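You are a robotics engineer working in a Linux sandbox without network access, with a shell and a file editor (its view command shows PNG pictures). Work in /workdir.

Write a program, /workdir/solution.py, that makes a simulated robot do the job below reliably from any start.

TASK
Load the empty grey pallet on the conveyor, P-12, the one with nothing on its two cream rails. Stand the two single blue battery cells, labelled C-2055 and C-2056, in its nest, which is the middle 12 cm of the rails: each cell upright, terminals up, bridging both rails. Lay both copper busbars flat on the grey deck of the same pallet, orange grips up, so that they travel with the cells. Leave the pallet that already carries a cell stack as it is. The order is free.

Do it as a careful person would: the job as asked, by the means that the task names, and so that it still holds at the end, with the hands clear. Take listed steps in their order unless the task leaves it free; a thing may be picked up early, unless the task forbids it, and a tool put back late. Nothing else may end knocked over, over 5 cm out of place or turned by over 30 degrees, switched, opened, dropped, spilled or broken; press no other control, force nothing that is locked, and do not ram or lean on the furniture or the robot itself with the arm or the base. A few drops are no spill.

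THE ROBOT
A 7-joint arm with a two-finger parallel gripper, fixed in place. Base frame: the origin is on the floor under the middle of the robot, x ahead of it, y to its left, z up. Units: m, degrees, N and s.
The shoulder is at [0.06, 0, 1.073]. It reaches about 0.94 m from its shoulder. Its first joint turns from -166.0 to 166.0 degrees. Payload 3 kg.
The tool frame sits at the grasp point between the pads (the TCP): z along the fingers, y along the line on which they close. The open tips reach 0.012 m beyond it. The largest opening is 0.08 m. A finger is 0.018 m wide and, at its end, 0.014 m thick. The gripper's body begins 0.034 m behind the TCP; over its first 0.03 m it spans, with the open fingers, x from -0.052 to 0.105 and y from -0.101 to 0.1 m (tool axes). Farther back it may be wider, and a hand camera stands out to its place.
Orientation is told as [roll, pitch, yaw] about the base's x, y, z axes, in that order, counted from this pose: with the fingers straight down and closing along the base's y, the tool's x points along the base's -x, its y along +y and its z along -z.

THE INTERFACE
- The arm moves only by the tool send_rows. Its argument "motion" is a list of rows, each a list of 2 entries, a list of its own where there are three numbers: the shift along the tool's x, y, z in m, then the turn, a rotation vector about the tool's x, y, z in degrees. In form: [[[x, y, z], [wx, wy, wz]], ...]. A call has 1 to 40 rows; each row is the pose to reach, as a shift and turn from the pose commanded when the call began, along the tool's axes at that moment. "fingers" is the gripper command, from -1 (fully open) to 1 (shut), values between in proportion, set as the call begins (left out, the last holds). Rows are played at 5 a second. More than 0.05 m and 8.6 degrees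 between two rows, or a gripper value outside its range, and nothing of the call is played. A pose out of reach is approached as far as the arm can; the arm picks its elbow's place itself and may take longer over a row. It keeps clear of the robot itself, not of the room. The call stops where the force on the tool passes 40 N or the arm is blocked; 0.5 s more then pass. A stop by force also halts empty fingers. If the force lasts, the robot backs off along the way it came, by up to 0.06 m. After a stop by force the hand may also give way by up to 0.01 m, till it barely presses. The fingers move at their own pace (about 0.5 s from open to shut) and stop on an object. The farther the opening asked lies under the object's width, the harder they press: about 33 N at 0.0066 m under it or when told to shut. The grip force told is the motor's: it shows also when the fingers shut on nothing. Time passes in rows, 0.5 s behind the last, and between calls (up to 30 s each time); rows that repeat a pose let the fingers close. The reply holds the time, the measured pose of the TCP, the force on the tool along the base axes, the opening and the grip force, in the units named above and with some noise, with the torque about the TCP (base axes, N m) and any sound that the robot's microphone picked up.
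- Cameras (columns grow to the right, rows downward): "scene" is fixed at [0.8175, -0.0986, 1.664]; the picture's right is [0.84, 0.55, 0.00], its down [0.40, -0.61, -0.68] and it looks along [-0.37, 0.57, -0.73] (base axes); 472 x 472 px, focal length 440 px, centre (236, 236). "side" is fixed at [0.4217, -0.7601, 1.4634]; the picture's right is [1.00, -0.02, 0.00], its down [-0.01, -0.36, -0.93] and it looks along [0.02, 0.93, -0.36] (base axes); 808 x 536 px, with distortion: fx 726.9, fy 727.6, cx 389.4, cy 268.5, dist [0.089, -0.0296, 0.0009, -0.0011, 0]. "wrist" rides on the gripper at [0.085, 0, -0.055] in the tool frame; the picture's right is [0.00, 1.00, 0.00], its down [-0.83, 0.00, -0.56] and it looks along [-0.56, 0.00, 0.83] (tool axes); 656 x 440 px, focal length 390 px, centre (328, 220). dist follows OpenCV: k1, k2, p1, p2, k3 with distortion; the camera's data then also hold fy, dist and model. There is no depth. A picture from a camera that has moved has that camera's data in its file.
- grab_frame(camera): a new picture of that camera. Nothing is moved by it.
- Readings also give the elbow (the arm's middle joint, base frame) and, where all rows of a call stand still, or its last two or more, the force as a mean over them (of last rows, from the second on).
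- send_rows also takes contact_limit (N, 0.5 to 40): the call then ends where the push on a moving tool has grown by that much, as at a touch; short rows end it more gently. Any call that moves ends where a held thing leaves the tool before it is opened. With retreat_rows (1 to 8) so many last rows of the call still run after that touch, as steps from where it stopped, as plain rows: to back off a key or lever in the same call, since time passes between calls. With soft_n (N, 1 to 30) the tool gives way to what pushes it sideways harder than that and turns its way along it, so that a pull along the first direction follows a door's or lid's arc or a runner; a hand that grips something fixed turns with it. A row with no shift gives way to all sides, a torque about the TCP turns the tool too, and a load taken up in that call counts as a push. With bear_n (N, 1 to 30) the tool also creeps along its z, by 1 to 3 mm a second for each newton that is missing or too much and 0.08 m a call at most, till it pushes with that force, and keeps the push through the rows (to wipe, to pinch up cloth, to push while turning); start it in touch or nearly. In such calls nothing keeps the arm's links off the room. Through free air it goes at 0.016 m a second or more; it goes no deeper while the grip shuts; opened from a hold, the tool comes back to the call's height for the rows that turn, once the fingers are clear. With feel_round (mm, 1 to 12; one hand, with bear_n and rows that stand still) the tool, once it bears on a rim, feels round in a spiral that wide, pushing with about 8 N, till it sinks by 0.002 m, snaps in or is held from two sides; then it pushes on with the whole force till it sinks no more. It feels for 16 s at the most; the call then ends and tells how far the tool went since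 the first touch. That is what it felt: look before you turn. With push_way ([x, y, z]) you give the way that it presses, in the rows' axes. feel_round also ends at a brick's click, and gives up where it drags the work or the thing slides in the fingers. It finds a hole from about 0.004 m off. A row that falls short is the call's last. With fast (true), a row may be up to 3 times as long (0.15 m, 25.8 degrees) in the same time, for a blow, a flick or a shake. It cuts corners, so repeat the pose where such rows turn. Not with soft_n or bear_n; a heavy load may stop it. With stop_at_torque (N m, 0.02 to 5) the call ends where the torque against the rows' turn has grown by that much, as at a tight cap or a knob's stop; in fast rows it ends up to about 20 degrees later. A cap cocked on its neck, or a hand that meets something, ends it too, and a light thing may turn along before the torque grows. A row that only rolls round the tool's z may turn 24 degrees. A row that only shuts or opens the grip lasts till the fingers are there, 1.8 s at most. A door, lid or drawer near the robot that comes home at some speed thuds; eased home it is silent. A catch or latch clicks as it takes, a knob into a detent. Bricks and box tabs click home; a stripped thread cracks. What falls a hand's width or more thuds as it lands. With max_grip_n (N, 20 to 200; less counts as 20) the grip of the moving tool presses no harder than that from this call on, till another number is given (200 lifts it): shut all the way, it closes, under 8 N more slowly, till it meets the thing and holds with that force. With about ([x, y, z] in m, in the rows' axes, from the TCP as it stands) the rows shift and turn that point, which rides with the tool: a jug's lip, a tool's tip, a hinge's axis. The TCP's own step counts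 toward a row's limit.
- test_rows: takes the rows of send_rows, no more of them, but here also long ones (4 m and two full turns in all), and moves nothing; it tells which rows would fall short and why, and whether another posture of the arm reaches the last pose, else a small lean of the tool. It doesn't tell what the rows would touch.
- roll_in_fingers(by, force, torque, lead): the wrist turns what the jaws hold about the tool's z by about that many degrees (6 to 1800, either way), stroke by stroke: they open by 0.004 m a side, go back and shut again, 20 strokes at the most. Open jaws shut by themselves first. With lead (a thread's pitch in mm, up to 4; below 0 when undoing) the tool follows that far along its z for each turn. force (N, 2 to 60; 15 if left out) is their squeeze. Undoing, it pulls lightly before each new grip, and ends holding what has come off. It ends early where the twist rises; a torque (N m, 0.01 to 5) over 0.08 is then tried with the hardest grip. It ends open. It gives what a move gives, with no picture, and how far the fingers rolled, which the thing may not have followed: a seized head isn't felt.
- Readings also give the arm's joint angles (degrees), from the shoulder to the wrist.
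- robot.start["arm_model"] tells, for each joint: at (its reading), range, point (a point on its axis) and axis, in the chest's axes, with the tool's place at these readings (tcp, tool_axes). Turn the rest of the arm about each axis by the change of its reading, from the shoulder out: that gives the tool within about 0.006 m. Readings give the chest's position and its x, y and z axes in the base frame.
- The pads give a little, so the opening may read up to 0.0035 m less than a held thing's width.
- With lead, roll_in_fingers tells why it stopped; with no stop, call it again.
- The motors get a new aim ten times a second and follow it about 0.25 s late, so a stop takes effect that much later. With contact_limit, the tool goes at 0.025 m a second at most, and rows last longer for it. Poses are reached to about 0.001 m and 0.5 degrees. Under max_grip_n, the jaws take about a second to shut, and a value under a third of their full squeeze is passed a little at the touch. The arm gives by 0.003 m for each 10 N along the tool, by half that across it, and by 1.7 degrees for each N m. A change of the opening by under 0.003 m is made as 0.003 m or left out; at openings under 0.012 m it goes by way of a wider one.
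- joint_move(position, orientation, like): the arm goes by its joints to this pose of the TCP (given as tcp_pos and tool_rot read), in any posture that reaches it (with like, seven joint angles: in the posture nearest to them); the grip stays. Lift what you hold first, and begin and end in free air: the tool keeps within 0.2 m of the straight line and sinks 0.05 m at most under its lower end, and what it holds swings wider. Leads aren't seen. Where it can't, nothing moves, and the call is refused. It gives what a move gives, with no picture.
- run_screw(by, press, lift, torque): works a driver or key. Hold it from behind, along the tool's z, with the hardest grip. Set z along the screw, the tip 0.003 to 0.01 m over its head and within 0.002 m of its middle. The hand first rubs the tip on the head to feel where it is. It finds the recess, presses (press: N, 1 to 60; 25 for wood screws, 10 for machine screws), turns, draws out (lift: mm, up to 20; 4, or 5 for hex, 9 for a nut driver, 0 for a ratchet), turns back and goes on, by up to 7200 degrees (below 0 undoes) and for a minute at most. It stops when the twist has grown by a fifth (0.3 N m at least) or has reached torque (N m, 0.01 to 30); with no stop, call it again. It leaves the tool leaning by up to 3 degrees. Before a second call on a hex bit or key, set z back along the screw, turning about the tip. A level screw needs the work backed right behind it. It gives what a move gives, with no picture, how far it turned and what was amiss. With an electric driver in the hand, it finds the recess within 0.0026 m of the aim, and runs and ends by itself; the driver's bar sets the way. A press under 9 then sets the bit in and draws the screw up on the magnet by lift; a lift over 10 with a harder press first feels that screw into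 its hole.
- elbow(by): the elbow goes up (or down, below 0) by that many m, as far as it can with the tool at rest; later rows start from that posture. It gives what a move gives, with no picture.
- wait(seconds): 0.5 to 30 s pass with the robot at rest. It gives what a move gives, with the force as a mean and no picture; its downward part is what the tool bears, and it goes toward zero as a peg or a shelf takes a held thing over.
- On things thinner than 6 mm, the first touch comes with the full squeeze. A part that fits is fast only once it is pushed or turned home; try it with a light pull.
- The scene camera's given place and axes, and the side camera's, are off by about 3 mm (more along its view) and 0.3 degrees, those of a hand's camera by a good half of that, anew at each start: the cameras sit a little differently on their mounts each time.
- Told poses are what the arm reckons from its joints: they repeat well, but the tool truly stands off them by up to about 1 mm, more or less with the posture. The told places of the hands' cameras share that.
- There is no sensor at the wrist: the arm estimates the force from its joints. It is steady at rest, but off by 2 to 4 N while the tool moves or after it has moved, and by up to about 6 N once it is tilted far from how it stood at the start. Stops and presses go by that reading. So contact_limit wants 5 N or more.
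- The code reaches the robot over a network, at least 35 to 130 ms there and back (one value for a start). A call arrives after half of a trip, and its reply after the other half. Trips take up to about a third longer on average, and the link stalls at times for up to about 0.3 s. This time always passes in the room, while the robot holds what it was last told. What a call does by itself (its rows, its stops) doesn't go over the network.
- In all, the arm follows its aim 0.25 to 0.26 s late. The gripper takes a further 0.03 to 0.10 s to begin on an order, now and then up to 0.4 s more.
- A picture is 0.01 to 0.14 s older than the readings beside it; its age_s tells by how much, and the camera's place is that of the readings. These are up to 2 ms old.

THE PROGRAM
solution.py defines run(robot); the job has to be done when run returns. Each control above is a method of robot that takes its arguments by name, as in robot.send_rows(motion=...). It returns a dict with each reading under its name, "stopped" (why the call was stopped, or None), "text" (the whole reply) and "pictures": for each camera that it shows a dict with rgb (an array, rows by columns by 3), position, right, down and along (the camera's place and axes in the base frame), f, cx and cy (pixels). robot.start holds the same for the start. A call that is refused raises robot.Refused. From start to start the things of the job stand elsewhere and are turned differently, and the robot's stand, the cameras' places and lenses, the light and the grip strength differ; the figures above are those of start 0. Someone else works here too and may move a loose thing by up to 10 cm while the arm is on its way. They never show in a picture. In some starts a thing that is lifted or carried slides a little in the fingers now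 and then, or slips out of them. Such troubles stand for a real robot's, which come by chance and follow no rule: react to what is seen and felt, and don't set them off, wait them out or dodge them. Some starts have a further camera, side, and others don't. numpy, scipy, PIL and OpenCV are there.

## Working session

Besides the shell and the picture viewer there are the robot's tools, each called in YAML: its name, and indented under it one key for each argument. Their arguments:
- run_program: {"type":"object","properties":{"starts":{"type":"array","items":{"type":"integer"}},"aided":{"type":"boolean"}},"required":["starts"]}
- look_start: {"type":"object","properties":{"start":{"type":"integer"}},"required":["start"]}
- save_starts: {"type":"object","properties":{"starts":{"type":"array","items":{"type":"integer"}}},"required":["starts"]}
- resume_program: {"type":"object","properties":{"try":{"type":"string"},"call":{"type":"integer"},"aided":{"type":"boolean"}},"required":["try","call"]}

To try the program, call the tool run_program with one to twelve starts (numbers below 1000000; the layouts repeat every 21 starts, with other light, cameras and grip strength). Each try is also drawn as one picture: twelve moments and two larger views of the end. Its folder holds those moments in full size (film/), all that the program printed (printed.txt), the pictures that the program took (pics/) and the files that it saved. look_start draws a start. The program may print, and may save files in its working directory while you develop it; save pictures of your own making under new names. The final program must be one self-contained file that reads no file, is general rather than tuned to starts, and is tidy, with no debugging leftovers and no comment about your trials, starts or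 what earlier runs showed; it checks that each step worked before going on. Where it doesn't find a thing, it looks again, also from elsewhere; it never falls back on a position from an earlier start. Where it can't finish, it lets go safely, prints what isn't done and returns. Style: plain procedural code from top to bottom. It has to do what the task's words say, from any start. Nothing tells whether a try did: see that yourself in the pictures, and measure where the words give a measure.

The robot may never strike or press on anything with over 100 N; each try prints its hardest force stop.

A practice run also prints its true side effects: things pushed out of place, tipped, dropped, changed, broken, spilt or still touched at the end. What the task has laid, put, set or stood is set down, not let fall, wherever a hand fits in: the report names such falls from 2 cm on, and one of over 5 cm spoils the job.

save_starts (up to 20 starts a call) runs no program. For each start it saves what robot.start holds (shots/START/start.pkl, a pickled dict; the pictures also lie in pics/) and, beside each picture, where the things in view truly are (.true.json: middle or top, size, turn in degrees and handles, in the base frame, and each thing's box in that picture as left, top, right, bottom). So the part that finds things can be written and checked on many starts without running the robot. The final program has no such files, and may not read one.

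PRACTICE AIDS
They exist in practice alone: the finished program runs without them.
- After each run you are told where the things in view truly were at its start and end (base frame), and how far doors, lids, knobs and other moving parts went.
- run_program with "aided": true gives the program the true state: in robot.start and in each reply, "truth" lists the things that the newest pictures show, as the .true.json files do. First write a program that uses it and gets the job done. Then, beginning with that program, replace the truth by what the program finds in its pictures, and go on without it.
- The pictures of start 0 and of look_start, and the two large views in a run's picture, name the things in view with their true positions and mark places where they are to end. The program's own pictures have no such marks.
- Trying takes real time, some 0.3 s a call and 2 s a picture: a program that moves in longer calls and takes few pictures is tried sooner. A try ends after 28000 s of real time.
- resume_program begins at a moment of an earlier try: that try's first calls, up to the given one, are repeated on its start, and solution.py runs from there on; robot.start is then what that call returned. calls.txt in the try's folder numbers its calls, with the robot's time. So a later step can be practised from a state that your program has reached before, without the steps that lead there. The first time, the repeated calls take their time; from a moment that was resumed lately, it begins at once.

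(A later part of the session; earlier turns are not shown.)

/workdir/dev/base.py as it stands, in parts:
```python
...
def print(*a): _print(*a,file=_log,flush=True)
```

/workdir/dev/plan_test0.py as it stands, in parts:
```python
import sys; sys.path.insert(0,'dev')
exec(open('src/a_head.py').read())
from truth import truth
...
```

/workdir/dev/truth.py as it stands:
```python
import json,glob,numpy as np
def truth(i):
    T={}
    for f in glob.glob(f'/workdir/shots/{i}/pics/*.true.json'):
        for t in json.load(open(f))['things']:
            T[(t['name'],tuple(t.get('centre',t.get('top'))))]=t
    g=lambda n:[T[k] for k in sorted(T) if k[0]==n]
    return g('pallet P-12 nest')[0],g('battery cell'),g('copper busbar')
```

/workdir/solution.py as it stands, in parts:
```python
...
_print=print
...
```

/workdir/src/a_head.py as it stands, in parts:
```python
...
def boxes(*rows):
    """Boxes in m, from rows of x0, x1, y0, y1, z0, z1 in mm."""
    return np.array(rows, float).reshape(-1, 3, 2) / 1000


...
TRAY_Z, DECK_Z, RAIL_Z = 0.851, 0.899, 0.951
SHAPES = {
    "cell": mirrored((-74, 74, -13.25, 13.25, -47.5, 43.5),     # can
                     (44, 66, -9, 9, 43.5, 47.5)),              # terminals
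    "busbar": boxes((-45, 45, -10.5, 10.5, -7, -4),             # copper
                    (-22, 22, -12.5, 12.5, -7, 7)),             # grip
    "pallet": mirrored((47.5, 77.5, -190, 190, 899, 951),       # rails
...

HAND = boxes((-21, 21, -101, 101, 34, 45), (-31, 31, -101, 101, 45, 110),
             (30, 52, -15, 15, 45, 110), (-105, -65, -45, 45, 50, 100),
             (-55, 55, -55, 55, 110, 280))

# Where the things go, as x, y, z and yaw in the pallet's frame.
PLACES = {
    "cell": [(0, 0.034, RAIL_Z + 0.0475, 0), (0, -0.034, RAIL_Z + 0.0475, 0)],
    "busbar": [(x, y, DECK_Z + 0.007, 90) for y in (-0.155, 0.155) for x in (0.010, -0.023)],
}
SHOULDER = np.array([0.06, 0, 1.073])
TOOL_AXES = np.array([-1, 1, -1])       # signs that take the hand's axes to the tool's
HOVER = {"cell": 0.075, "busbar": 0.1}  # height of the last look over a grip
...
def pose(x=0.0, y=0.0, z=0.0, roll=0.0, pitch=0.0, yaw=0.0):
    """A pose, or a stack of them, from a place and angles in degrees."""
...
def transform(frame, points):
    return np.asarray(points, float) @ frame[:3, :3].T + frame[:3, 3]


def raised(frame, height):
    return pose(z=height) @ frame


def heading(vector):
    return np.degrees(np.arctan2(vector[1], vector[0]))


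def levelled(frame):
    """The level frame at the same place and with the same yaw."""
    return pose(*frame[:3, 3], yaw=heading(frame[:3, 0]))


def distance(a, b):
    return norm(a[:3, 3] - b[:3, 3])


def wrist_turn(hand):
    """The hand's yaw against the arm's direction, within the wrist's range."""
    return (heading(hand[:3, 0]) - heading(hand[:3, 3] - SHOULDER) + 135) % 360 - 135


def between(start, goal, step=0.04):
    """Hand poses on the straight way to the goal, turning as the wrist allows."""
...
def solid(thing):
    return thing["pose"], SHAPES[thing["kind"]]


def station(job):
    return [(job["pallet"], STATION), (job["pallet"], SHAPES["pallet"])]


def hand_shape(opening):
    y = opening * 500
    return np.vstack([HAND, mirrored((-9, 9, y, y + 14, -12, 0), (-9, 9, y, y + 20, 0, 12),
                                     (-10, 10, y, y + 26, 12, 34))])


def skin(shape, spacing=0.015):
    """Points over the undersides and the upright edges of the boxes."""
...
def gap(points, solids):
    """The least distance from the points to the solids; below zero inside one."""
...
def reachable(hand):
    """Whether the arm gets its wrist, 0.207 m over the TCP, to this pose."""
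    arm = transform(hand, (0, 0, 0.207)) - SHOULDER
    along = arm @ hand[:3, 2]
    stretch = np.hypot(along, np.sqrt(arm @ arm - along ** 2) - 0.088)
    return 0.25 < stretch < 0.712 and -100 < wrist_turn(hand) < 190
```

```bash
cd /workdir; python3 - <<'EOF'
s=open('src/a_head.py').read()
s=s.replace('''    return 0.25 < stretch < 0.712 and -100 < wrist_turn(hand) < 190
''','''    return stretch < 0.712 and -105 < wrist_turn(hand) < 195


def drawn_in(hand):
    """The pose, brought nearer to the shoulder as far as the arm's reach needs it."""
    inward = (SHOULDER - hand[:3, 3]) * (1, 1, 0)
    for _ in range(60):
        if reachable(hand):
            break
        hand = pose(*(0.003 * inward / norm(inward))) @ hand
    return hand


def attitude(thing):
    """How a thing lies: "upright", on its "side" or "over" on its top."""
    up = thing["pose"][2, 2]
    return "upright" if up > 0.7 else "side" if up > -0.7 else "over"


def in_place(job, thing):
    local = inv(job["pallet"]) @ thing["pose"]
    x, y, z = local[:3, 3]
    if thing["kind"] == "cell":
        return (local[2, 2] > np.cos(np.radians(3)) and abs(local[1, 0]) < 0.1
                and abs(x) < 0.008 and abs(abs(y) - 0.034) < 0.011 and abs(z - 0.0475 - RAIL_Z) < 0.005)
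    return (local[2, 2] > np.cos(np.radians(8)) and abs(x) < 0.04 and abs(y) < 0.19
            and abs(z - 0.007 - DECK_Z) < 0.005)
''')
open('src/a_head.py','w').write(s)
EOF
cat > src/c_plan.py <<'EOF'
# ------------------------------------------------------------------ planning

def obstacles(job, thing):
    return [solid(other) for other in job["things"] if other is not thing]


def crowding(job, thing, hands, opening):
    """A cost for how tight these hand poses are; infinite where one can't be taken."""
    if not all(reachable(hand) for hand in hands):
        return np.inf
    points = np.vstack([transform(hand, skin(hand_shape(opening))) for hand in hands])
    fixed, loose = gap(points, station(job)), gap(points, obstacles(job, thing))
    if fixed < 0.0009 or loose < -0.007:
        return np.inf
    return 300 * max(0, 0.008 - fixed) + 1000 * max(0, 0.006 - loose)


def grips(thing):
    """The ways to take a thing from above, each as a dict.

    "pick" is the hand's pose, "held" the thing's pose in the hand once the pads
    have squared it up, "width" what the fingers then span.
    """
    level = levelled(thing["pose"])
    found = []
    if thing["kind"] == "cell":
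        for yaw, lean, roll, depth, opening in product(
                (0, 180), (4, 0, 8, 12, 15, 18), (0, 5, -5, 10, -10), (0.026, 0.022, 0.018), (0.037, 0.033)):
            grip = pose(z=0.0475 - depth, pitch=-lean, yaw=yaw)
            middle = transform(thing["pose"], grip[:3, 3])
            found.append({"pick": pose(*middle, roll, -lean, heading(level[:3, 0]) + yaw),
                          "held": inv(grip), "width": 0.0265, "opening": opening,
                          "cost": abs(lean - 4) / 10 + abs(roll) / 2 + (0.026 - depth) * 400
                          + (0.037 - opening) * 400})
    else:
        lying = inv(level) @ thing["pose"]
        across = 0.014 if attitude(thing) == "side" else 0.025
        ways = [(0, across), (180, across)]
        if attitude(thing) == "upright":
            lying, ways = pose(), ways + [(90, 0.044), (-90, 0.044)]
        for (yaw, width), lean in product(ways, (0, -4, 4, -12, 12, -20, 20, -30, 27)):
            tips = -0.0005 + 0.009 * abs(np.sin(np.radians(lean)))
            grip = pose(z=tips, pitch=-lean, yaw=yaw) @ pose(z=0.012)
            found.append({"pick": level @ grip, "held": inv(grip) @ lying, "width": width,
                          "opening": width + 0.014, "cost": abs(lean) / 10})
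    found = [grip for grip in found if reachable(raised(grip["pick"], 0.035))]
    for grip in found:
        grip["cost"] += abs(wrist_turn(grip["pick"])) / 100
    return sorted(found, key=lambda grip: grip["cost"])


def picking_cost(job, thing, grip):
    return grip["cost"] + crowding(job, thing, [grip["pick"]], grip["opening"])


def laying_cost(job, thing, grip, goal):
    """The cost of leaving a thing at the goal with this grip."""
    hand = goal @ inv(grip["held"])
    if not reachable(raised(hand, 0.025)):
        return np.inf
    if gap(transform(goal, skin(SHAPES[thing["kind"]], 0.008)), obstacles(job, thing)) < 0.003:
        return np.inf
    return crowding(job, thing, [hand], grip["opening"]) + abs(wrist_turn(hand)) / 50


def plan_loading(job, thing):
    """The cheapest way to bring an upright thing to a free place on the pallet."""
    best = None
    for grip in grips(thing):
        if best and grip["cost"] > best["cost"] - best["laying"]:
            break
        picking = picking_cost(job, thing, grip)
        if picking == np.inf or (thing["kind"] == "busbar" and grip["width"] < 0.04):
            continue
        for (rank, (x, y, z, yaw)), flip in product(enumerate(PLACES[thing["kind"]]), (0, 180)):
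            goal = job["pallet"] @ pose(x, y, z, yaw=yaw + flip)
            laying = laying_cost(job, thing, grip, goal) + 3 * rank
            if laying < np.inf and (not best or picking + laying < best["cost"]):
                best = {"grip": grip, "goal": goal, "cost": picking + laying, "laying": 0}
    return best


def plan_direct(job, thing):
    """The next step for a thing from where it lies, or None."""
    if attitude(thing) == "upright":
        return plan_loading(job, thing)
    return None


def tray_spots(job, thing):
    """Free places in the middle of the tray as x and y in the base frame, nearest first."""
    spots = transform(job["pallet"], [(x, y, TRAY_Z) for x, y in product(
        (-0.04, -0.01, 0.02), np.arange(-0.70, -0.46, 0.03))])
    others = obstacles(job, thing)
    free = [spot[:2] for spot in spots if gap(spot[None], others) > 0.06]
    return sorted(free, key=lambda spot: norm(spot - thing["pose"][:2, 3]) + norm(spot - SHOULDER[:2]))


def plan_shifting(job, thing):
    """A move to a place on the tray from which the thing's next step can be done."""
    if thing["kind"] == "cell" and attitude(thing) != "upright":
        return None
    usable = [(picking_cost(job, thing, grip), grip) for grip in grips(thing)]
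    usable = [grip for cost, grip in sorted(usable, key=lambda pair: pair[0]) if cost < np.inf][:4]
    half_height = 0.0475 if thing["kind"] == "cell" else 0.0125 if attitude(thing) == "side" else 0.007
    roll = {"upright": 0, "side": 90 * np.sign(thing["pose"][2, 1]), "over": 180}[attitude(thing)]
    for spot, grip in product(tray_spots(job, thing), usable):
        for turn in (0, 30, -30, 60, -60, 90, -90, 135, -135, 180):
            goal = pose(*spot, TRAY_Z + half_height, roll, 0, heading(thing["pose"][:3, 0]) + turn)
            if laying_cost(job, thing, grip, goal) < 5:
                moved = dict(thing, pose=goal)
                then = dict(job, things=[moved if other is thing else other for other in job["things"]])
                if plan_direct(then, moved):
                    return {"grip": grip, "goal": goal, "cost": 0}
    return None


def choose_step(job):
    """The thing to deal with next and the plan for it; cells first, as they stand in the way."""
    waiting = [thing for thing in job["things"] if not in_place(job, thing)]
    for kind, planner in product(("cell", "busbar"), (plan_direct, plan_shifting)):
        plans = [(thing, planner(job, thing)) for thing in waiting if thing["kind"] == kind]
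        plans = [(thing, plan) for thing, plan in plans if plan]
        if plans:
            return min(plans, key=lambda pair: pair[1]["cost"] + 3 * pair[0].get("tries", 0))
    return None, None


EOF
cat > dev/plan_test.py <<'EOF'
import sys,time; sys.path.insert(0,'dev')
exec(open('src/a_head.py').read()); exec(open('src/c_plan.py').read())
from truth import truth
for i in range(21):
    n,C,B=truth(i); P=pose(*n['top'][:2],0,yaw=n['yaw']); job={'pallet':P}
    job['things']=[{'kind':k,'pose':pose(*c['centre'],yaw=c['yaw'])} for k,L in (('cell',C),('busbar',B)) for c in L]
    print('layout',i)
    for s in range(8):
        t0=time.time(); t,p=choose_step(job)
        if not t: break
        g=p['grip']; e=Rotation.from_matrix(g['pick'][:3,:3]).as_euler('xyz',degrees=True)
        print('   ',t['kind'],((inv(P)@t['pose'])[:2,3]*1000).round(),'->',((inv(P)@p['goal'])[:2,3]*1000).round(),'roll/lean',round(e[0]),round(-e[1]),'wt',round(wrist_turn(g['pick'])),round(wrist_turn(p['goal']@inv(g['held']))),'w',g['width'],round(g['opening'],3),'z',round(g['pick'][2,3],3),'cost %.1f'%p['cost'],'%.1fs'%(time.time()-t0))
        t['pose']=p['goal']
    if not all(in_place(job,t) for t in job['things']): print('    NOT DONE')
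EOF
python3 dev/plan_test.py
```

```text
layout 0
    cell [   8. -556.] -> [ 0. 34.] roll/lean 0 4 wt 13 -32 w 0.0265 0.037 z 0.922 cost 0.8 0.1s
    cell [ -38. -488.] -> [  0. -34.] roll/lean 0 4 wt 19 -27 w 0.0265 0.037 z 0.922 cost 3.7 0.2s
    busbar [  76. -663.] -> [  10. -155.] roll/lean 0 0 wt -19 -18 w 0.044 0.058 z 0.871 cost 1.6 0.2s
    busbar [ -83. -686.] -> [ -23. -155.] roll/lean 0 -12 wt -76 -19 w 0.044 0.058 z 0.872 cost 5.9 0.2s
layout 1
    cell [  15. -524.] -> [ 0. 34.] roll/lean 0 4 wt 15 -21 w 0.0265 0.037 z 0.922 cost 0.6 0.1s
    cell [  19. -455.] -> [  0. -34.] roll/lean 0 4 wt 29 -16 w 0.0265 0.037 z 0.922 cost 3.6 0.2s
    busbar [ -75. -625.] -> [  10. -155.] roll/lean 0 0 wt 73 -7 w 0.044 0.058 z 0.87 cost 2.1 0.1s
    busbar [  15. -724.] -> [ -10. -700.] roll/lean 0 27 wt 29 28 w 0.025 0.039 z 0.872 cost 0.0 0.1s
    busbar [ -10. -700.] -> [ -23. -155.] roll/lean 0 -20 wt 118 -7 w 0.044 0.058 z 0.872 cost 8.5 0.0s
layout 2
    cell [ -62. -447.] -> [ 0. 34.] roll/lean 0 4 wt 11 -29 w 0.0265 0.037 z 0.922 cost 0.7 0.1s
    cell [  32. -531.] -> [  0. -34.] roll/lean 0 4 wt 37 -24 w 0.0265 0.037 z 0.922 cost 3.9 0.3s
    busbar [-100. -699.] -> [  10. -155.] roll/lean 0 0 wt 50 -15 w 0.044 0.058 z 0.871 cost 1.8 0.2s
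    busbar [  54. -689.] -> [ -23. -155.] roll/lean 0 -12 wt 141 -15 w 0.044 0.058 z 0.872 cost 6.5 0.1s
layout 3
    cell [ -87. -531.] -> [-0. 34.] roll/lean 0 15 wt 31 -30 w 0.0265 0.037 z 0.922 cost 2.0 0.2s
    cell [ -23. -448.] -> [  0. -34.] roll/lean 0 8 wt -9 -26 w 0.0265 0.037 z 0.92 cost 4.0 0.2s
    busbar [  60. -614.] -> [ -23. -155.] roll/lean 0 -12 wt 130 -18 w 0.044 0.058 z 0.872 cost 6.5 0.1s
    busbar [  18. -733.] -> [  10. -155.] roll/lean 0 -12 wt 160 163 w 0.044 0.058 z 0.872 cost 8.2 0.0s
layout 4
    cell [ -44. -544.] -> [ 0. 34.] roll/lean 0 4 wt 1 -28 w 0.0265 0.037 z 0.922 cost 0.6 0.1s
    cell [  36. -464.] -> [  0. -34.] roll/lean 0 4 wt 12 -23 w 0.0265 0.037 z 0.922 cost 3.6 0.2s
    busbar [ -67. -671.] -> [  10. -155.] roll/lean 0 0 wt -82 -14 w 0.044 0.058 z 0.87 cost 2.3 0.2s
    busbar [  -5. -612.] -> [ -23. -155.] roll/lean 0 -12 wt -58 -15 w 0.044 0.058 z 0.871 cost 6.0 0.1s
layout 5
    cell [  27. -494.] -> [ 0. 34.] roll/lean 0 0 wt -68 -25 w 0.0265 0.037 z 0.928 cost 13.0 4.4s
    cell [ -23. -489.] -> [  0. -34.] roll/lean 0 4 wt -71 -20 w 0.0265 0.037 z 0.92 cost 4.1 0.4s
    busbar [ -79. -655.] -> [  10. -155.] roll/lean 0 0 wt -33 -10 w 0.044 0.058 z 0.87 cost 1.7 0.2s
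    busbar [  42. -715.] -> [ -23. -155.] roll/lean 0 -12 wt 172 -11 w 0.044 0.058 z 0.872 cost 6.7 0.1s
layout 6
    cell [ -34. -447.] -> [ 0. 34.] roll/lean 0 4 wt 14 -25 w 0.0265 0.037 z 0.922 cost 0.6 0.1s
    cell [ -26. -526.] -> [  0. -34.] roll/lean 0 4 wt 43 -20 w 0.0265 0.037 z 0.92 cost 3.8 0.2s
    busbar [ -53. -732.] -> [  10. -155.] roll/lean 0 0 wt -9 -11 w 0.044 0.058 z 0.87 cost 1.5 0.1s
    busbar [  39. -642.] -> [ -40. -610.] roll/lean 0 12 wt 36 36 w 0.044 0.058 z 0.871 cost 0.0 0.2s
    busbar [ -40. -610.] -> [ -23. -155.] roll/lean 0 -12 wt 36 -11 w 0.044 0.058 z 0.871 cost 5.7 0.1s
layout 7
    cell [  13. -485.] -> [ 0. 34.] roll/lean 0 8 wt -25 -27 w 0.0265 0.037 z 0.92 cost 1.2 0.1s
    cell [  -7. -570.] -> [  0. -34.] roll/lean 0 4 wt 19 -22 w 0.0265 0.037 z 0.92 cost 3.6 0.2s
    busbar [ -95. -633.] -> [  10. -155.] roll/lean 0 0 wt -90 -14 w 0.044 0.058 z 0.871 cost 2.2 0.1s
    busbar [  64. -710.] -> [ -10. -670.] roll/lean 0 27 wt -19 -19 w 0.025 0.039 z 0.873 cost 0.0 0.1s
    busbar [ -10. -670.] -> [ -23. -155.] roll/lean 0 -12 wt 71 -14 w 0.044 0.058 z 0.871 cost 6.1 0.1s
layout 8
    cell [ -87. -532.] -> [ 0. 34.] roll/lean 0 4 wt 61 -29 w 0.0265 0.037 z 0.922 cost 1.2 1.2s
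    cell [ -40. -433.] -> [  0. -34.] roll/lean 0 4 wt 18 -24 w 0.0265 0.037 z 0.922 cost 3.7 0.2s
    busbar [  74. -569.] -> [  10. -155.] roll/lean 0 0 wt 15 -15 w 0.044 0.058 z 0.87 cost 1.6 0.2s
    busbar [ -85. -703.] -> [ -23. -155.] roll/lean 0 -12 wt -41 -15 w 0.044 0.058 z 0.873 cost 5.4 0.2s
layout 9
    cell [  27. -474.] -> [-0. 34.] roll/lean 0 4 wt 55 -21 w 0.0265 0.037 z 0.922 cost 1.0 0.2s
    cell [  -5. -565.] -> [  0. -34.] roll/lean 0 4 wt 34 -14 w 0.0265 0.037 z 0.92 cost 3.6 0.2s
    busbar [ -35. -728.] -> [  10. -155.] roll/lean 0 0 wt 18 -2 w 0.044 0.058 z 0.87 cost 1.4 0.2s
    busbar [  42. -733.] -> [ -40. -670.] roll/lean 0 12 wt -40 -39 w 0.025 0.039 z 0.872 cost 0.0 0.2s
    busbar [ -40. -670.] -> [ -23. -155.] roll/lean 0 -12 wt 51 -3 w 0.044 0.058 z 0.871 cost 5.7 0.1s
layout 10
    cell [  35. -550.] -> [ 0. 34.] roll/lean 0 4 wt -48 -29 w 0.0265 0.037 z 0.92 cost 1.0 0.2s
    cell [ -64. -474.] -> [  0. -34.] roll/lean 0 4 wt 88 -24 w 0.0265 0.037 z 0.92 cost 4.4 0.4s
    busbar [ -88. -642.] -> [  10. -155.] roll/lean 0 0 wt -81 -15 w 0.044 0.058 z 0.871 cost 2.1 0.3s
    busbar [  23. -668.] -> [ -23. -155.] roll/lean 0 -12 wt -64 -15 w 0.044 0.058 z 0.871 cost 6.0 0.1s
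layout 11
    cell [   1. -496.] -> [ 0. 34.] roll/lean 0 4 wt 4 -29 w 0.0265 0.037 z 0.92 cost 0.6 0.1s
    cell [  -2. -575.] -> [  0. -34.] roll/lean 0 4 wt 18 -24 w 0.0265 0.037 z 0.92 cost 3.7 0.2s
    busbar [ -79. -696.] -> [  10. -155.] roll/lean 0 0 wt 33 -15 w 0.044 0.058 z 0.869 cost 2.1 0.1s
    busbar [  34. -662.] -> [ -23. -155.] roll/lean 0 -4 wt 57 -15 w 0.044 0.058 z 0.87 cost 6.2 0.1s
layout 12
    cell [  11. -556.] -> [-0. 34.] roll/lean 0 4 wt 15 -21 w 0.0265 0.037 z 0.922 cost 0.6 1.2s
    cell [ -49. -477.] -> [  0. -34.] roll/lean 0 4 wt 24 -14 w 0.0265 0.037 z 0.922 cost 3.5 0.2s
    busbar [ -49. -661.] -> [  10. -155.] roll/lean 0 0 wt 6 -2 w 0.044 0.058 z 0.869 cost 1.6 0.2s
    busbar [  58. -709.] -> [  20. -670.] roll/lean 0 12 wt -17 -17 w 0.025 0.039 z 0.872 cost 0.0 0.2s
    busbar [  20. -670.] -> [ -23. -155.] roll/lean 0 -12 wt 73 -3 w 0.044 0.058 z 0.871 cost 5.9 0.1s
layout 13
    cell [  43. -537.] -> [ 0. 34.] roll/lean 0 4 wt 22 -21 w 0.0265 0.037 z 0.922 cost 0.6 1.2s
    cell [ -20. -480.] -> [  0. -34.] roll/lean 0 4 wt 34 -16 w 0.0265 0.037 z 0.92 cost 3.7 0.2s
    busbar [ -74. -718.] -> [  10. -155.] roll/lean 0 0 wt -6 -7 w 0.044 0.058 z 0.87 cost 1.4 0.1s
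    busbar [  -4. -632.] -> [ -23. -155.] roll/lean 0 -12 wt 131 -7 w 0.044 0.058 z 0.871 cost 6.5 0.1s
layout 14
    cell [ -30. -448.] -> [ 0. 34.] roll/lean 0 8 wt 10 -27 w 0.0265 0.037 z 0.922 cost 1.0 0.2s
    cell [  57. -571.] -> [  0. -34.] roll/lean 5 4 wt -79 -22 w 0.0265 0.037 z 0.92 cost 6.7 0.2s
    busbar [ -16. -577.] -> [  10. -155.] roll/lean 0 0 wt 38 -14 w 0.044 0.058 z 0.869 cost 2.1 0.2s
    busbar [ -36. -672.] -> [ -23. -155.] roll/lean 0 -12 wt 90 -14 w 0.044 0.058 z 0.871 cost 6.3 0.2s
layout 15
    cell [  39. -627.] -> [ 0. 34.] roll/lean 0 4 wt 6 -23 w 0.0265 0.037 z 0.922 cost 0.5 0.1s
    cell [  25. -450.] -> [  0. -34.] roll/lean 0 4 wt -12 -18 w 0.0265 0.037 z 0.922 cost 3.5 0.3s
    busbar [ -88. -696.] -> [  10. -155.] roll/lean 0 0 wt 30 -7 w 0.044 0.058 z 0.87 cost 1.6 0.1s
    busbar [  47. -733.] -> [ -40. -670.] roll/lean 0 12 wt -10 -10 w 0.025 0.039 z 0.872 cost 0.0 0.3s
    busbar [ -40. -670.] -> [ -23. -155.] roll/lean 0 -12 wt 80 -7 w 0.044 0.058 z 0.871 cost 6.0 0.3s
layout 16
    cell [  29. -591.] -> [ 0. 34.] roll/lean 0 4 wt 29 -26 w 0.0265 0.037 z 0.922 cost 0.8 0.2s
    cell [  73. -482.] -> [  0. -34.] roll/lean 0 4 wt -55 -21 w 0.0265 0.037 z 0.922 cost 4.6 0.3s
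    busbar [ -62. -710.] -> [  10. -155.] roll/lean 0 0 wt -21 -11 w 0.044 0.058 z 0.87 cost 1.6 0.1s
    busbar [  84. -727.] -> [ -10. -670.] roll/lean 0 20 wt -16 -16 w 0.025 0.039 z 0.874 cost 0.0 0.2s
    busbar [ -10. -670.] -> [ -23. -155.] roll/lean 0 -12 wt 74 -12 w 0.044 0.058 z 0.871 cost 6.1 0.1s
layout 17
    cell [  45. -437.] -> [ 0. 34.] roll/lean 0 8 wt 10 -27 w 0.0265 0.037 z 0.922 cost 1.0 0.1s
    cell [  47. -639.] -> [  0. -34.] roll/lean 5 8 wt -68 -22 w 0.0265 0.037 z 0.92 cost 7.0 0.1s
    busbar [  -5. -588.] -> [  10. -155.] roll/lean 0 0 wt 4 -14 w 0.044 0.058 z 0.869 cost 1.8 0.1s
    busbar [ -81. -618.] -> [ -23. -155.] roll/lean 0 -12 wt 29 -14 w 0.044 0.058 z 0.871 cost 5.7 0.1s
layout 18
    cell [ -61. -542.] -> [ 0. 34.] roll/lean 0 4 wt 34 -23 w 0.0265 0.037 z 0.922 cost 0.8 0.2s
    cell [  -7. -467.] -> [  0. -34.] roll/lean 0 4 wt 21 -18 w 0.0265 0.037 z 0.92 cost 3.6 0.2s
    busbar [  47. -665.] -> [  10. -155.] roll/lean 0 0 wt 29 -7 w 0.044 0.058 z 0.869 cost 1.9 0.2s
    busbar [ -35. -725.] -> [ -23. -155.] roll/lean 0 -12 wt -59 -7 w 0.044 0.058 z 0.871 cost 5.8 0.2s
layout 19
    cell [   6. -523.] -> [ 0. 34.] roll/lean 0 4 wt 5 -26 w 0.0265 0.037 z 0.922 cost 0.6 0.3s
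    cell [ -35. -447.] -> [  0. -34.] roll/lean 0 4 wt 15 -21 w 0.0265 0.037 z 0.922 cost 3.6 0.2s
    busbar [  43. -628.] -> [  10. -155.] roll/lean 0 0 wt 11 -11 w 0.044 0.058 z 0.869 cost 1.8 0.2s
    busbar [ -44. -690.] -> [ -23. -155.] roll/lean 0 -12 wt 43 -12 w 0.044 0.058 z 0.871 cost 5.8 0.1s
layout 20
    cell [ -96. -544.] -> [ 0. 34.] roll/lean 0 4 wt -33 -25 w 0.0265 0.037 z 0.922 cost 0.8 0.1s
    cell [  54. -469.] -> [  0. -34.] roll/lean 0 4 wt 65 -20 w 0.0265 0.037 z 0.922 cost 4.0 0.2s
    busbar [ -76. -676.] -> [  10. -155.] roll/lean 0 0 wt 6 -11 w 0.044 0.058 z 0.87 cost 1.5 0.1s
    busbar [  12. -631.] -> [ -23. -155.] roll/lean 0 -12 wt 193 -11 w 0.044 0.058 z 0.871 cost 7.3 0.1s
```

```bash
cd /workdir; python3 - <<'EOF'
s=open('src/a_head.py').read()
s=s.replace('''HAND = boxes((-21, 21, -101, 101, 34, 45), (-31, 31, -101, 101, 45, 110),
             (30, 52, -15, 15, 45, 110), (-105, -65, -45, 45, 50, 100),
             (-55, 55, -55, 55, 110, 280))
''','''HAND = boxes((-21, 21, -101, 101, 34, 47),                      # body, in three tiers
             (-26, 26, -101, 101, 47, 56),
             (-32, 32, -101, 101, 56, 110),
             (30, 52, -15, 15, 45, 110),                        # box on its front
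             (-105, -65, -45, 45, 50, 100),                     # camera
             (-55, 55, -55, 55, 110, 280))                      # wrist
''')
s=s.replace("for y in (-0.155, 0.155) for x in (0.010, -0.023)","for y in (-0.154, 0.154) for x in (0.013, -0.019)")
s=s.replace("-105 < wrist_turn(hand) < 195","-105 < wrist_turn(hand) < 185")
open('src/a_head.py','w').write(s)
s=open('src/c_plan.py').read()
a=s.index('def tray_spots'); b=s.index('def choose_step')
s=s[:a]+'''def tray_spots(job, thing):
    """Free places along the middle of the tray, those nearest to the robot first."""
    spots = transform(job["pallet"], [(x, y, TRAY_Z) for x, y in product(
        (-0.025, 0.015), np.arange(-0.70, -0.48, 0.03))])
    others = obstacles(job, thing)
    free = [spot for spot in spots if gap(spot[None], others) > 0.06]
    return sorted(free, key=lambda spot: norm(spot - SHOULDER))


def plan_shifting(job, thing):
    """A move to a place on the tray from which the thing's next step can be done."""
    lie = attitude(thing)
    if thing["kind"] == "cell" and lie != "upright":
        return None
    rated = [(picking_cost(job, thing, grip), grip) for grip in grips(thing)]
    rated = sorted((pair for pair in rated if pair[0] < np.inf), key=lambda pair: pair[0])[:2]
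    height = 0.0475 if thing["kind"] == "cell" else 0.0125 if lie == "side" else 0.007
    roll = {"upright": 0, "side": 90 * np.sign(thing["pose"][2, 1]), "over": 180}[lie]
    for spot in tray_spots(job, thing):
        plans = []
        for (picking, grip), turn in product(rated, range(0, 360, 45)):
            goal = pose(*spot[:2], TRAY_Z + height, roll, 0, heading(job["pallet"][:3, 0]) + turn)
            laying = laying_cost(job, thing, grip, goal)
            moved = dict(thing, pose=goal)
            then = dict(job, things=[moved if other is thing else other for other in job["things"]])
            sequel = laying < np.inf and plan_direct(then, moved)
            if sequel:
                plans.append({"grip": grip, "goal": goal, "cost": picking + laying + sequel["cost"]})
        if plans:
            return min(plans, key=lambda plan: plan["cost"])
    return None


'''+s[b:]
s=s.replace('''        if best and grip["cost"] > best["cost"] - best["laying"]:
            break
        picking = picking_cost(job, thing, grip)
        if picking == np.inf or (thing["kind"] == "busbar" and grip["width"] < 0.04):
            continue
''','''        if best and grip["cost"] > best["picking"] + 1:
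            break
        picking = picking_cost(job, thing, grip)
        if picking == np.inf or (best and picking > best["picking"] + 1):
            continue
''').replace('''"cost": picking + laying, "laying": 0}''','''"cost": picking + laying, "picking": picking}''')
open('src/c_plan.py','w').write(s)
EOF
python3 dev/plan_test.py | grep -v "cell.*cost [0-4]\."
```

```text
layout 0
    busbar [  76. -663.] -> [  13. -154.] roll/lean 0 0 wt -19 -18 w 0.044 0.058 z 0.871 cost 1.9 0.1s
    busbar [ -83. -686.] -> [ -19. -154.] roll/lean 0 -4 wt -76 -19 w 0.044 0.058 z 0.871 cost 5.4 0.1s
layout 1
    busbar [ -75. -625.] -> [  13. -154.] roll/lean 0 0 wt 73 -7 w 0.044 0.058 z 0.87 cost 2.3 0.1s
    busbar [  15. -724.] -> [ -25. -490.] roll/lean 0 27 wt 29 21 w 0.025 0.039 z 0.872 cost 9.7 0.5s
    busbar [ -25. -490.] -> [ -19. -154.] roll/lean 0 -4 wt -69 -7 w 0.044 0.058 z 0.87 cost 5.4 0.1s
layout 2
    busbar [-100. -699.] -> [  13. -154.] roll/lean 0 0 wt 50 -15 w 0.044 0.058 z 0.871 cost 2.1 0.1s
    busbar [  54. -689.] -> [ -19. -154.] roll/lean 0 4 wt -38 -15 w 0.044 0.058 z 0.871 cost 6.2 0.0s
layout 3
    busbar [  60. -614.] -> [ -19. -154.] roll/lean 0 -12 wt 130 -18 w 0.044 0.058 z 0.872 cost 7.5 0.1s
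    busbar [  18. -733.] -> [  13. -154.] roll/lean 0 -12 wt 160 163 w 0.044 0.058 z 0.872 cost 8.5 0.0s
layout 4
    busbar [ -67. -671.] -> [  13. -154.] roll/lean 0 0 wt -82 -14 w 0.044 0.058 z 0.87 cost 2.6 0.2s
    busbar [  -5. -612.] -> [ -19. -154.] roll/lean 0 -4 wt -58 -15 w 0.044 0.058 z 0.87 cost 5.4 0.1s
layout 5
    cell [  27. -494.] -> [ 0. 34.] roll/lean 0 0 wt -68 -25 w 0.0265 0.037 z 0.928 cost 13.0 1.5s
    busbar [ -79. -655.] -> [  13. -154.] roll/lean 0 0 wt -33 -11 w 0.044 0.058 z 0.87 cost 2.0 0.1s
    busbar [  42. -715.] -> [ -19. -154.] roll/lean 0 -12 wt 172 -11 w 0.044 0.058 z 0.872 cost 7.8 0.1s
layout 6
    busbar [ -53. -732.] -> [  13. -154.] roll/lean 0 0 wt -9 -11 w 0.044 0.058 z 0.87 cost 1.8 0.2s
    busbar [  39. -642.] -> [ -25. -490.] roll/lean 0 12 wt 36 17 w 0.044 0.058 z 0.871 cost 7.7 1.3s
    busbar [ -25. -490.] -> [ -19. -154.] roll/lean 0 -4 wt 17 -11 w 0.044 0.058 z 0.87 cost 4.9 0.1s
layout 7
    busbar [ -95. -633.] -> [  13. -154.] roll/lean 0 0 wt -90 -14 w 0.044 0.058 z 0.871 cost 2.5 0.2s
    busbar [  64. -710.] -> [ -25. -490.] roll/lean 0 27 wt -19 13 w 0.025 0.039 z 0.873 cost 9.4 0.8s
    busbar [ -25. -490.] -> [ -19. -154.] roll/lean 0 -4 wt -77 -14 w 0.044 0.058 z 0.87 cost 5.6 0.1s
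layout 8
    busbar [  74. -569.] -> [  13. -154.] roll/lean 0 0 wt 15 -15 w 0.044 0.058 z 0.87 cost 1.9 0.1s
    busbar [ -85. -703.] -> [ -19. -154.] roll/lean 0 -4 wt -41 -15 w 0.044 0.058 z 0.872 cost 4.8 0.1s
layout 9
    busbar [ -35. -728.] -> [  13. -154.] roll/lean 0 0 wt 18 -3 w 0.044 0.058 z 0.87 cost 1.7 0.3s
    busbar [  42. -733.] -> [ -25. -490.] roll/lean 0 12 wt 50 -15 w 0.044 0.058 z 0.872 cost 7.4 1.9s
    busbar [ -25. -490.] -> [ -19. -154.] roll/lean 0 -4 wt -15 -3 w 0.044 0.058 z 0.87 cost 4.8 0.1s
layout 10
    busbar [ -88. -642.] -> [  13. -154.] roll/lean 0 0 wt -81 -15 w 0.044 0.058 z 0.871 cost 2.4 0.2s
    busbar [  23. -668.] -> [ -19. -154.] roll/lean 0 -4 wt -64 -15 w 0.044 0.058 z 0.87 cost 5.5 0.1s
layout 11
    busbar [ -79. -696.] -> [  13. -154.] roll/lean 0 0 wt 33 -15 w 0.044 0.058 z 0.869 cost 2.4 0.2s
    busbar [  34. -662.] -> [ -19. -154.] roll/lean 0 -4 wt 57 -15 w 0.044 0.058 z 0.87 cost 5.4 0.1s
layout 12
    busbar [ -49. -661.] -> [  13. -154.] roll/lean 0 0 wt 6 -3 w 0.044 0.058 z 0.869 cost 1.9 0.2s
    busbar [  58. -709.] -> [ -25. -490.] roll/lean 0 12 wt -17 -15 w 0.025 0.039 z 0.872 cost 7.6 2.0s
    busbar [ -25. -490.] -> [ -19. -154.] roll/lean 0 -4 wt 75 -3 w 0.044 0.058 z 0.87 cost 5.4 0.2s
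layout 13
    busbar [ -74. -718.] -> [  13. -154.] roll/lean 0 0 wt -6 -7 w 0.044 0.058 z 0.87 cost 1.6 0.2s
    busbar [  -4. -632.] -> [ -19. -154.] roll/lean 0 0 wt -49 -7 w 0.044 0.058 z 0.869 cost 5.7 0.1s
layout 14
    cell [  57. -571.] -> [  0. -34.] roll/lean 5 4 wt -79 -22 w 0.0265 0.037 z 0.92 cost 6.7 0.1s
    busbar [ -16. -577.] -> [  13. -154.] roll/lean 0 0 wt 38 -14 w 0.044 0.058 z 0.869 cost 2.4 0.3s
    busbar [ -36. -672.] -> [ -19. -154.] roll/lean 0 -4 wt 90 -14 w 0.044 0.058 z 0.87 cost 5.7 0.2s
layout 15
    busbar [ -88. -696.] -> [  13. -154.] roll/lean 0 0 wt 30 -7 w 0.044 0.058 z 0.87 cost 1.9 0.3s
    busbar [  47. -733.] -> [ -25. -490.] roll/lean 0 12 wt -10 -21 w 0.025 0.039 z 0.872 cost 7.7 2.2s
    busbar [ -25. -490.] -> [ -19. -154.] roll/lean 0 -4 wt 69 -7 w 0.044 0.058 z 0.87 cost 5.4 0.2s
layout 16
    busbar [ -62. -710.] -> [  13. -154.] roll/lean 0 0 wt -21 -11 w 0.044 0.058 z 0.87 cost 1.9 0.2s
    busbar [  84. -727.] -> [ -25. -490.] roll/lean 0 20 wt -16 18 w 0.025 0.039 z 0.874 cost 8.5 2.1s
    busbar [ -25. -490.] -> [ -19. -154.] roll/lean 0 -4 wt -72 -12 w 0.044 0.058 z 0.87 cost 5.5 0.2s
layout 17
    cell [  47. -639.] -> [  0. -34.] roll/lean 5 8 wt -68 -22 w 0.0265 0.037 z 0.92 cost 7.0 0.1s
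    busbar [  -5. -588.] -> [  13. -154.] roll/lean 0 0 wt 4 -14 w 0.044 0.058 z 0.869 cost 2.1 0.2s
    busbar [ -81. -618.] -> [ -19. -154.] roll/lean 0 -4 wt 29 -14 w 0.044 0.058 z 0.87 cost 5.1 0.1s
layout 18
    busbar [  47. -665.] -> [  13. -154.] roll/lean 0 0 wt 29 -7 w 0.044 0.058 z 0.869 cost 2.2 0.3s
    busbar [ -35. -725.] -> [ -19. -154.] roll/lean 0 -4 wt -59 -7 w 0.044 0.058 z 0.87 cost 5.3 0.2s
layout 19
    busbar [  43. -628.] -> [  13. -154.] roll/lean 0 0 wt 11 -11 w 0.044 0.058 z 0.869 cost 2.1 0.2s
    busbar [ -44. -690.] -> [ -19. -154.] roll/lean 0 -4 wt 43 -12 w 0.044 0.058 z 0.87 cost 5.2 0.2s
layout 20
    busbar [ -76. -676.] -> [  13. -154.] roll/lean 0 0 wt 6 -11 w 0.044 0.058 z 0.87 cost 1.7 0.1s
    busbar [  12. -631.] -> [ -19. -154.] roll/lean 0 0 wt 13 -11 w 0.044 0.058 z 0.869 cost 5.4 0.0s
```

```bash
cd /workdir; python3 - <<'EOF'
s=open('src/c_plan.py').read()
a=s.index('def plan_direct'); b=s.index('def tray_spots')
s=s[:a]+'''def cheapest_pivot(job, thing, plans):
    """Of these ways to pinch a fallen thing and turn it, the one with the most room."""
    for plan in plans:
        hands = [plan["pick"], plan["pinch"], *plan["arc"]]
        plan["cost"] += crowding(job, thing, hands, plan["opening"]) + abs(wrist_turn(plan["pick"])) / 100
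    best = min(plans, key=lambda plan: plan["cost"], default=None)
    return best if best and best["cost"] < np.inf else None


def plan_raising(job, thing):
    """Stand up a cell that lies flat, which is too wide for the jaws, by one of its terminals.

    The sides of the fingers come against the cell's top and pinch the terminal.
    They draw the cell onto a free part of the tray and swing it up about its foot.
    """
    centre = thing["pose"][:3, 3]
    yaw = heading(thing["pose"][:3, 2])
    lying = pose(*centre, yaw=yaw)
    plans = []
    for spot in tray_spots(job, thing):
        foot = pose(*spot, yaw=yaw)
        for side, flip in product((0.055, -0.055), (0, 180)):
            terminal = lying @ pose(0.0435, side)
            terminal[2, 3] += 0.0435 * thing["pose"][2, 2]
            arc = []
            for angle in np.radians((3, 15, 30, 45, 60, 74, 86)):
                corner = (0.093 * np.cos(angle) - 0.012 * np.sin(angle), side,
                          0.093 * np.sin(angle) + 0.012 * np.cos(angle))
                arc.append(foot @ pose(*corner) @ pose(0.009, 0, 0.012, yaw=flip))
            plans.append({"pick": terminal @ pose(0.016, 0, 0.01, yaw=flip),
                          "pinch": terminal @ pose(0.005, 0, 0.01, yaw=flip),
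                          "arc": arc, "width": 0.022, "opening": 0.033,
                          "cost": 20 * norm(transform(foot, (0.0475, 0, 0))[:2] - centre[:2])})
    return cheapest_pivot(job, thing, plans)


def plan_tipping(job, thing):
    """Roll a fallen busbar over by a quarter turn, toward lying on its copper.

    The sides of the fingers come against the copper, pinch the ends of the grip
    and lean over till the busbar is past its balance.
    """
    centre = thing["pose"][:3, 3]
    if attitude(thing) == "side":
        ways, copper, edge, height = [heading(-thing["pose"][:3, 2])], 0.004, 0.007, 0.0125
    else:
        across = heading(thing["pose"][:3, 1])
        ways, copper, edge, height = [across, across + 180], -0.0105, 0.0125, 0.007
    plans = []
    for yaw in ways:
        ground = pose(*centre[:2], centre[2] - height, yaw=yaw)
        corner = pose(z=0.0065, pitch=-15) @ pose(-0.009, 0, 0.012)
        hinge = ground @ pose(edge + 0.004, 0, 0.002)
        plans.append({"pick": ground @ pose(copper - 0.005) @ corner,
                      "pinch": ground @ pose(copper + 0.005) @ corner,
                      "arc": [hinge @ pose(pitch=angle) @ pose(copper + 0.001 - edge) @ corner
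                              for angle in (0, 15, 30, 45, 62)],
                      "width": 0.044, "opening": 0.054, "cost": 0})
    return cheapest_pivot(job, thing, plans)


def plan_direct(job, thing):
    """The next step for a thing from where it lies, or None."""
    if attitude(thing) == "upright":
        return plan_loading(job, thing)
    return (plan_raising if thing["kind"] == "cell" else plan_tipping)(job, thing)


'''+s[b:]
s=s.replace('''{"grip": grip, "goal": goal, "cost": picking + laying, "picking": picking}''','''dict(grip, goal=goal, cost=picking + laying, picking=picking)''')
s=s.replace('''{"grip": grip, "goal": goal, "cost": picking + laying + sequel["cost"]}''','''dict(grip, goal=goal, cost=picking + laying + sequel["cost"])''')
a=s.index('def choose_step')
s=s[:a]+'''def plan_step(job, thing):
    return plan_direct(job, thing) or plan_shifting(job, thing)


def choose_step(job):
    """The thing to deal with next and the plan for it. Cells come first: they stand in the way."""
    waiting = [thing for thing in job["things"] if not in_place(job, thing)]
    for kind, planner in product(("cell", "busbar"), (plan_direct, plan_shifting)):
        plans = [(thing, planner(job, thing)) for thing in waiting if thing["kind"] == kind]
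        plans = [(thing, plan) for thing, plan in plans if plan]
        if plans:
            return min(plans, key=lambda pair: pair[1]["cost"])
    return None, None


'''
open('src/c_plan.py','w').write(s)
EOF
cat > src/d_motion.py <<'EOF'
# -------------------------------------------------------------------- motion

def hand_pose(job):
    return pose(*job["reply"]["tcp_pos"], *job["reply"]["tool_rot"])


def follow(job, path, **options):
    """Move the hand through the poses. False if the robot stopped on the way."""
    path = path + path[-1:]
    for first in range(0, len(path), 22):
        steps = inv(hand_pose(job)) @ np.array(path[first:first + 22])
        turns = Rotation.from_matrix(steps[:, :3, :3]).as_rotvec(degrees=True)
        motion = np.stack([steps[:, :3, 3], turns], 1) * TOOL_AXES
        job["reply"] = job["robot"].send_rows(motion=motion.tolist(), **options)
        if job["reply"]["stopped"]:
            return False
    return True


def through(job, waypoints, step=0.04, **options):
    path = [hand_pose(job)]
    for waypoint in waypoints:
        path += between(path[-1], waypoint, step)
    return follow(job, path[1:], **options)


def set_fingers(job, opening, force=200):
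    """Open or shut the fingers where the hand stands; gives the opening reached."""
    job["reply"] = job["robot"].send_rows(motion=[[[0, 0, 0], [0, 0, 0]]] * 3,
                                          fingers=1 - opening / 0.04, max_grip_n=force)
    return job["reply"]["opening"]


def holds(job, width):
    return abs(job["reply"]["opening"] - width) < 0.004 and job["reply"]["finger_force"] > 8


def route(job, goal, thing=None, held=None):
    """Waypoints up, across and down to the goal, as high as what is in the way needs."""
    start = hand_pose(job)
    points = skin(hand_shape(0.08 if held is None else job["reply"]["opening"]))
    if held is not None:
        points = np.vstack([points, transform(held, skin(SHAPES[thing["kind"]]))])
    solids = station(job) + obstacles(job, thing)
    for height in np.arange(min(start[2, 3], goal[2, 3]), 1.25, 0.01):
        first, last = (drawn_in(raised(end, max(0, height - end[2, 3]))) for end in (start, goal))
        if all(gap(transform(hand, points), solids) > 0.014 for hand in [first, *between(first, last, 0.02)]):
            break
    return [raised(start, np.clip(first[2, 3] - start[2, 3], 0, 0.03)), first, last, goal]


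def travel(job, goal):
    """Take the empty hand to the goal, opening it once it has risen clear."""
    waypoints = route(job, drawn_in(goal))
    if distance(hand_pose(job), waypoints[1]) > 0.005 and not through(job, waypoints[:2], 0.015):
        return False
    return through(job, waypoints[2:], fingers=-1)


def lower(job, goal, tolerance, step=0.005, force=10):
    """Go gently to the goal, stopping at a touch. False if that comes too early."""
    for _ in range(2):
        through(job, [goal], step, contact_limit=force)
        if distance(hand_pose(job), goal) < tolerance:
            return True
    return False


def tidy_elbow(job):
    """Bring the elbow back over the arm if it has swung out to the side."""
    joints, hand = job["reply"]["joint angles"], hand_pose(job)
    if abs(joints[2]) > 30:
        like = [heading(hand[:3, 3] - SHOULDER), 0, 0, joints[3], 0, joints[5], -wrist_turn(hand)]
        try:
            job["reply"] = job["robot"].joint_move(position=list(job["reply"]["tcp_pos"]),
                                                   orientation=list(job["reply"]["tool_rot"]), like=like)
        except job["robot"].Refused:
            pass


EOF
cat > src/e_job.py <<'EOF'
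# ------------------------------------------------------------------- the job

def survey(job):
    """Look over the pallet and the tray and list the things there."""
    job["things"] = []
    for view, support, region in VIEWS:
        if not travel(job, job["pallet"] @ view):
            continue
        picture = wrist_picture(job)
        for thing in find_things(job, picture, support, region):
            if all(distance(thing["pose"], other["pose"]) > 0.015 for other in job["things"]):
                job["things"].append(thing)
        if len(job["things"]) == 4:
            break


def approach(job, thing, plan):
    """Look at the thing from close by, plan anew and bring the open fingers down around it."""
    if not travel(job, raised(plan["pick"], HOVER[thing["kind"]])):
        return None
    seen = measure(job, wrist_picture(job), thing)
    if seen is None:
        print(f"the {thing['kind']} is no longer where it was seen")
        return None
    thing["pose"] = seen
    plan = plan_step(job, thing)
    if not plan:
        return None
    above = raised(plan["pick"], HOVER[thing["kind"]])
    if not through(job, route(job, drawn_in(above)), fingers=1 - plan["opening"] / 0.04):
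        return None
    if not (lower(job, raised(plan["pick"], 0.035), 0.004) and lower(job, plan["pick"], 0.004)):
        print(f"the hand met something on its way down to the {thing['kind']}")
        return None
    return plan


def check_hold(job, thing, plan, held):
    """The thing's pose in the hand as it is now, or None if it has slipped out."""
    if not holds(job, plan["width"]):
        print(f"the {thing['kind']} is not in the fingers")
        return None
    return measure_held(job, wrist_picture(job), thing, held)


def set_down(job, goal, held):
    """Lower the held thing till it rests at the goal; if it lands too high, try beside it."""
    for shift in (0, 0.003, -0.003):
        hand = pose(*(shift * job["pallet"][:3, 0])) @ goal @ inv(held)
        through(job, [raised(hand, 0.015)], 0.01)
        if lower(job, raised(hand, -0.012), 0.016, step=0.002, force=8) or job["reply"]["finger_force"] < 8:
            return


def carry(job, thing, plan):
    """Take the thing that the fingers are around and set it down at the plan's goal."""
    origin, goal = thing["pose"], plan["goal"]
    set_fingers(job, 0)
    held = check_hold(job, thing, plan, plan["held"])
    if held is None or abs(held[0, 3] - plan["held"][0, 3]) > 0.008:
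        return
    through(job, route(job, raised(goal @ inv(held), 0.025), thing, held)[:2], 0.02)
    held = check_hold(job, thing, plan, held)
    if held is None:
        return
    if distance(held, plan["held"]) > 0.01:
        print(f"the {thing['kind']} slid in the fingers: setting it back to take it anew")
        goal = pose(*origin[:3, 3]) @ pose(*-(plan["pick"] @ plan["held"])[:3, 3]) @ plan["pick"] @ plan["held"]
        through(job, [raised(goal @ inv(held), 0.025)], 0.02)
    else:
        through(job, route(job, raised(goal @ inv(held), 0.025), thing, held), 0.03)
        held = check_hold(job, thing, plan, held)
        if held is None:
            return
    set_down(job, goal, held)
    thing["pose"] = hand_pose(job) @ held


def pivot(job, thing, plan):
    """Pinch the fallen thing that the fingers are beside and turn it along the plan's arc."""
    through(job, [plan["pinch"]], 0.003)
    set_fingers(job, 0, force=25)
    if holds(job, plan["width"]):
        through(job, plan["arc"], 0.008)
    else:
        print(f"the fallen {thing['kind']} is not in the fingers")


def run(robot):
    job = {"robot": robot, "reply": robot.start, "things": []}
    job["pallet"] = find_pallet(job)
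    for _ in range(20):
        survey(job)
        tidy_elbow(job)
        thing, plan = choose_step(job)
        if not thing:
            break
        plan = approach(job, thing, plan)
        if plan:
            (pivot if "arc" in plan else carry)(job, thing, plan)
            set_fingers(job, plan["opening"])
            through(job, [raised(hand_pose(job), 0.03), drawn_in(raised(hand_pose(job), 0.06))], 0.015)
    print("in place:", sum(in_place(job, thing) for thing in job["things"]))
EOF
cat > dev/hooks_truth.py <<'EOF'

# ---- development: perception replaced by the truth, pictures and truth recorded
import pickle
VIEWS=[(pose(-0.045,0,1.17),RAIL_Z,(-0.15,0.15,-0.1,0.1)),(pose(-0.035,-0.154,1.12),DECK_Z,(-0.15,0.15,-0.25,-0.1)),(pose(-0.18,-0.57,1.151),TRAY_Z,(-0.3,0.3,-0.9,-0.3))]
_log=open('log.txt','w'); _print=print; _rec=[]
def print(*a): _print(*a,file=_log,flush=True)
_NAMES={'battery cell':'cell','copper busbar':'busbar'}
def wrist_picture(job):
    import inspect
    q=job['robot'].grab_frame(camera='wrist'); p=dict(q['pictures']['wrist']); p['truth']=q['truth']
    rec={k:v for k,v in p.items() if k!='rgb'}; rec['png']=cv2.imencode('.png',p['rgb'][:,:,::-1])[1].tobytes()
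    rec.update(tag=inspect.stack()[1].function,hand=hand_pose(job),opening=job['reply']['opening'],pallet=job.get('pallet'),t=job['reply']['t'],joints=job['reply']['joint angles'])
    _rec.append(rec); pickle.dump(_rec,open('rec.pkl','wb'))
    print('pic',len(_rec)-1,rec['tag'],job['reply']['t'],np.round(job['reply']['joint angles']).astype(int).tolist())
    return p
def _things(p): return [{'kind':_NAMES[t['name']],'pose':pose(*t['centre'],roll=t['tilt'] if t['tilt']>20 else 0,yaw=t['yaw'])} for t in p['truth'] if t['name'] in _NAMES]
def find_pallet(job):
    n=[t for t in job['robot'].start['truth'] if t['name']=='pallet P-12 nest'][0]
    return pose(*n['top'][:2],0,yaw=n['yaw'])
def find_things(job,p,support,region):
    L=[]
    for t in _things(p):
        x,y=(inv(job['pallet'])@t['pose'])[:2,3]
        if region[0]<x<region[1] and region[2]<y<region[3]: L.append(t)
    return L
def measure(job,p,thing):
    L=[t for t in _things(p) if t['kind']==thing['kind'] and distance(t['pose'],thing['pose'])<0.015]
    return L[0]['pose'] if L else None
def measure_held(job,p,thing,held):
    L=[t for t in _things(p) if t['kind']==thing['kind'] and distance(t['pose'],hand_pose(job))<0.06]
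    h=held.copy(); _rec[-1]['held']=held; _rec[-1]['kind']=thing['kind']
    if L: h[:3,3]=(inv(hand_pose(job))@min(L,key=lambda t:distance(t['pose'],hand_pose(job)))['pose'])[:3,3]*(1,0,1)
    print('   held',((h[:3,3]-held[:3,3])*1000).round(1))
    return h
_follow=follow
def follow(job,path,**o):
    ok=_follow(job,path,**o); h=hand_pose(job)
    e=(h[:3,3]-path[-1][:3,3])*1000
    if not ok or norm(e)>2.5: print('   follow',ok,e.round(1),(job['reply']['stopped'] or '')[:60],((inv(job['pallet'])@h)[:3,3]*1000).round(),job['reply']['contact_force'],o)
    return ok
_plan_direct=plan_direct
def plan_direct(job,thing): return _plan_direct(job,thing) if attitude(thing)=='upright' else None
_run=run
def run(robot):
    _run(robot); _print(open('log.txt').read().splitlines()[-1])
EOF
cat src/a_head.py src/c_plan.py src/d_motion.py src/e_job.py dev/hooks_truth.py > solution.py; python3 -c "import solution"; rm -f log.txt
```

```text
(no output)
```

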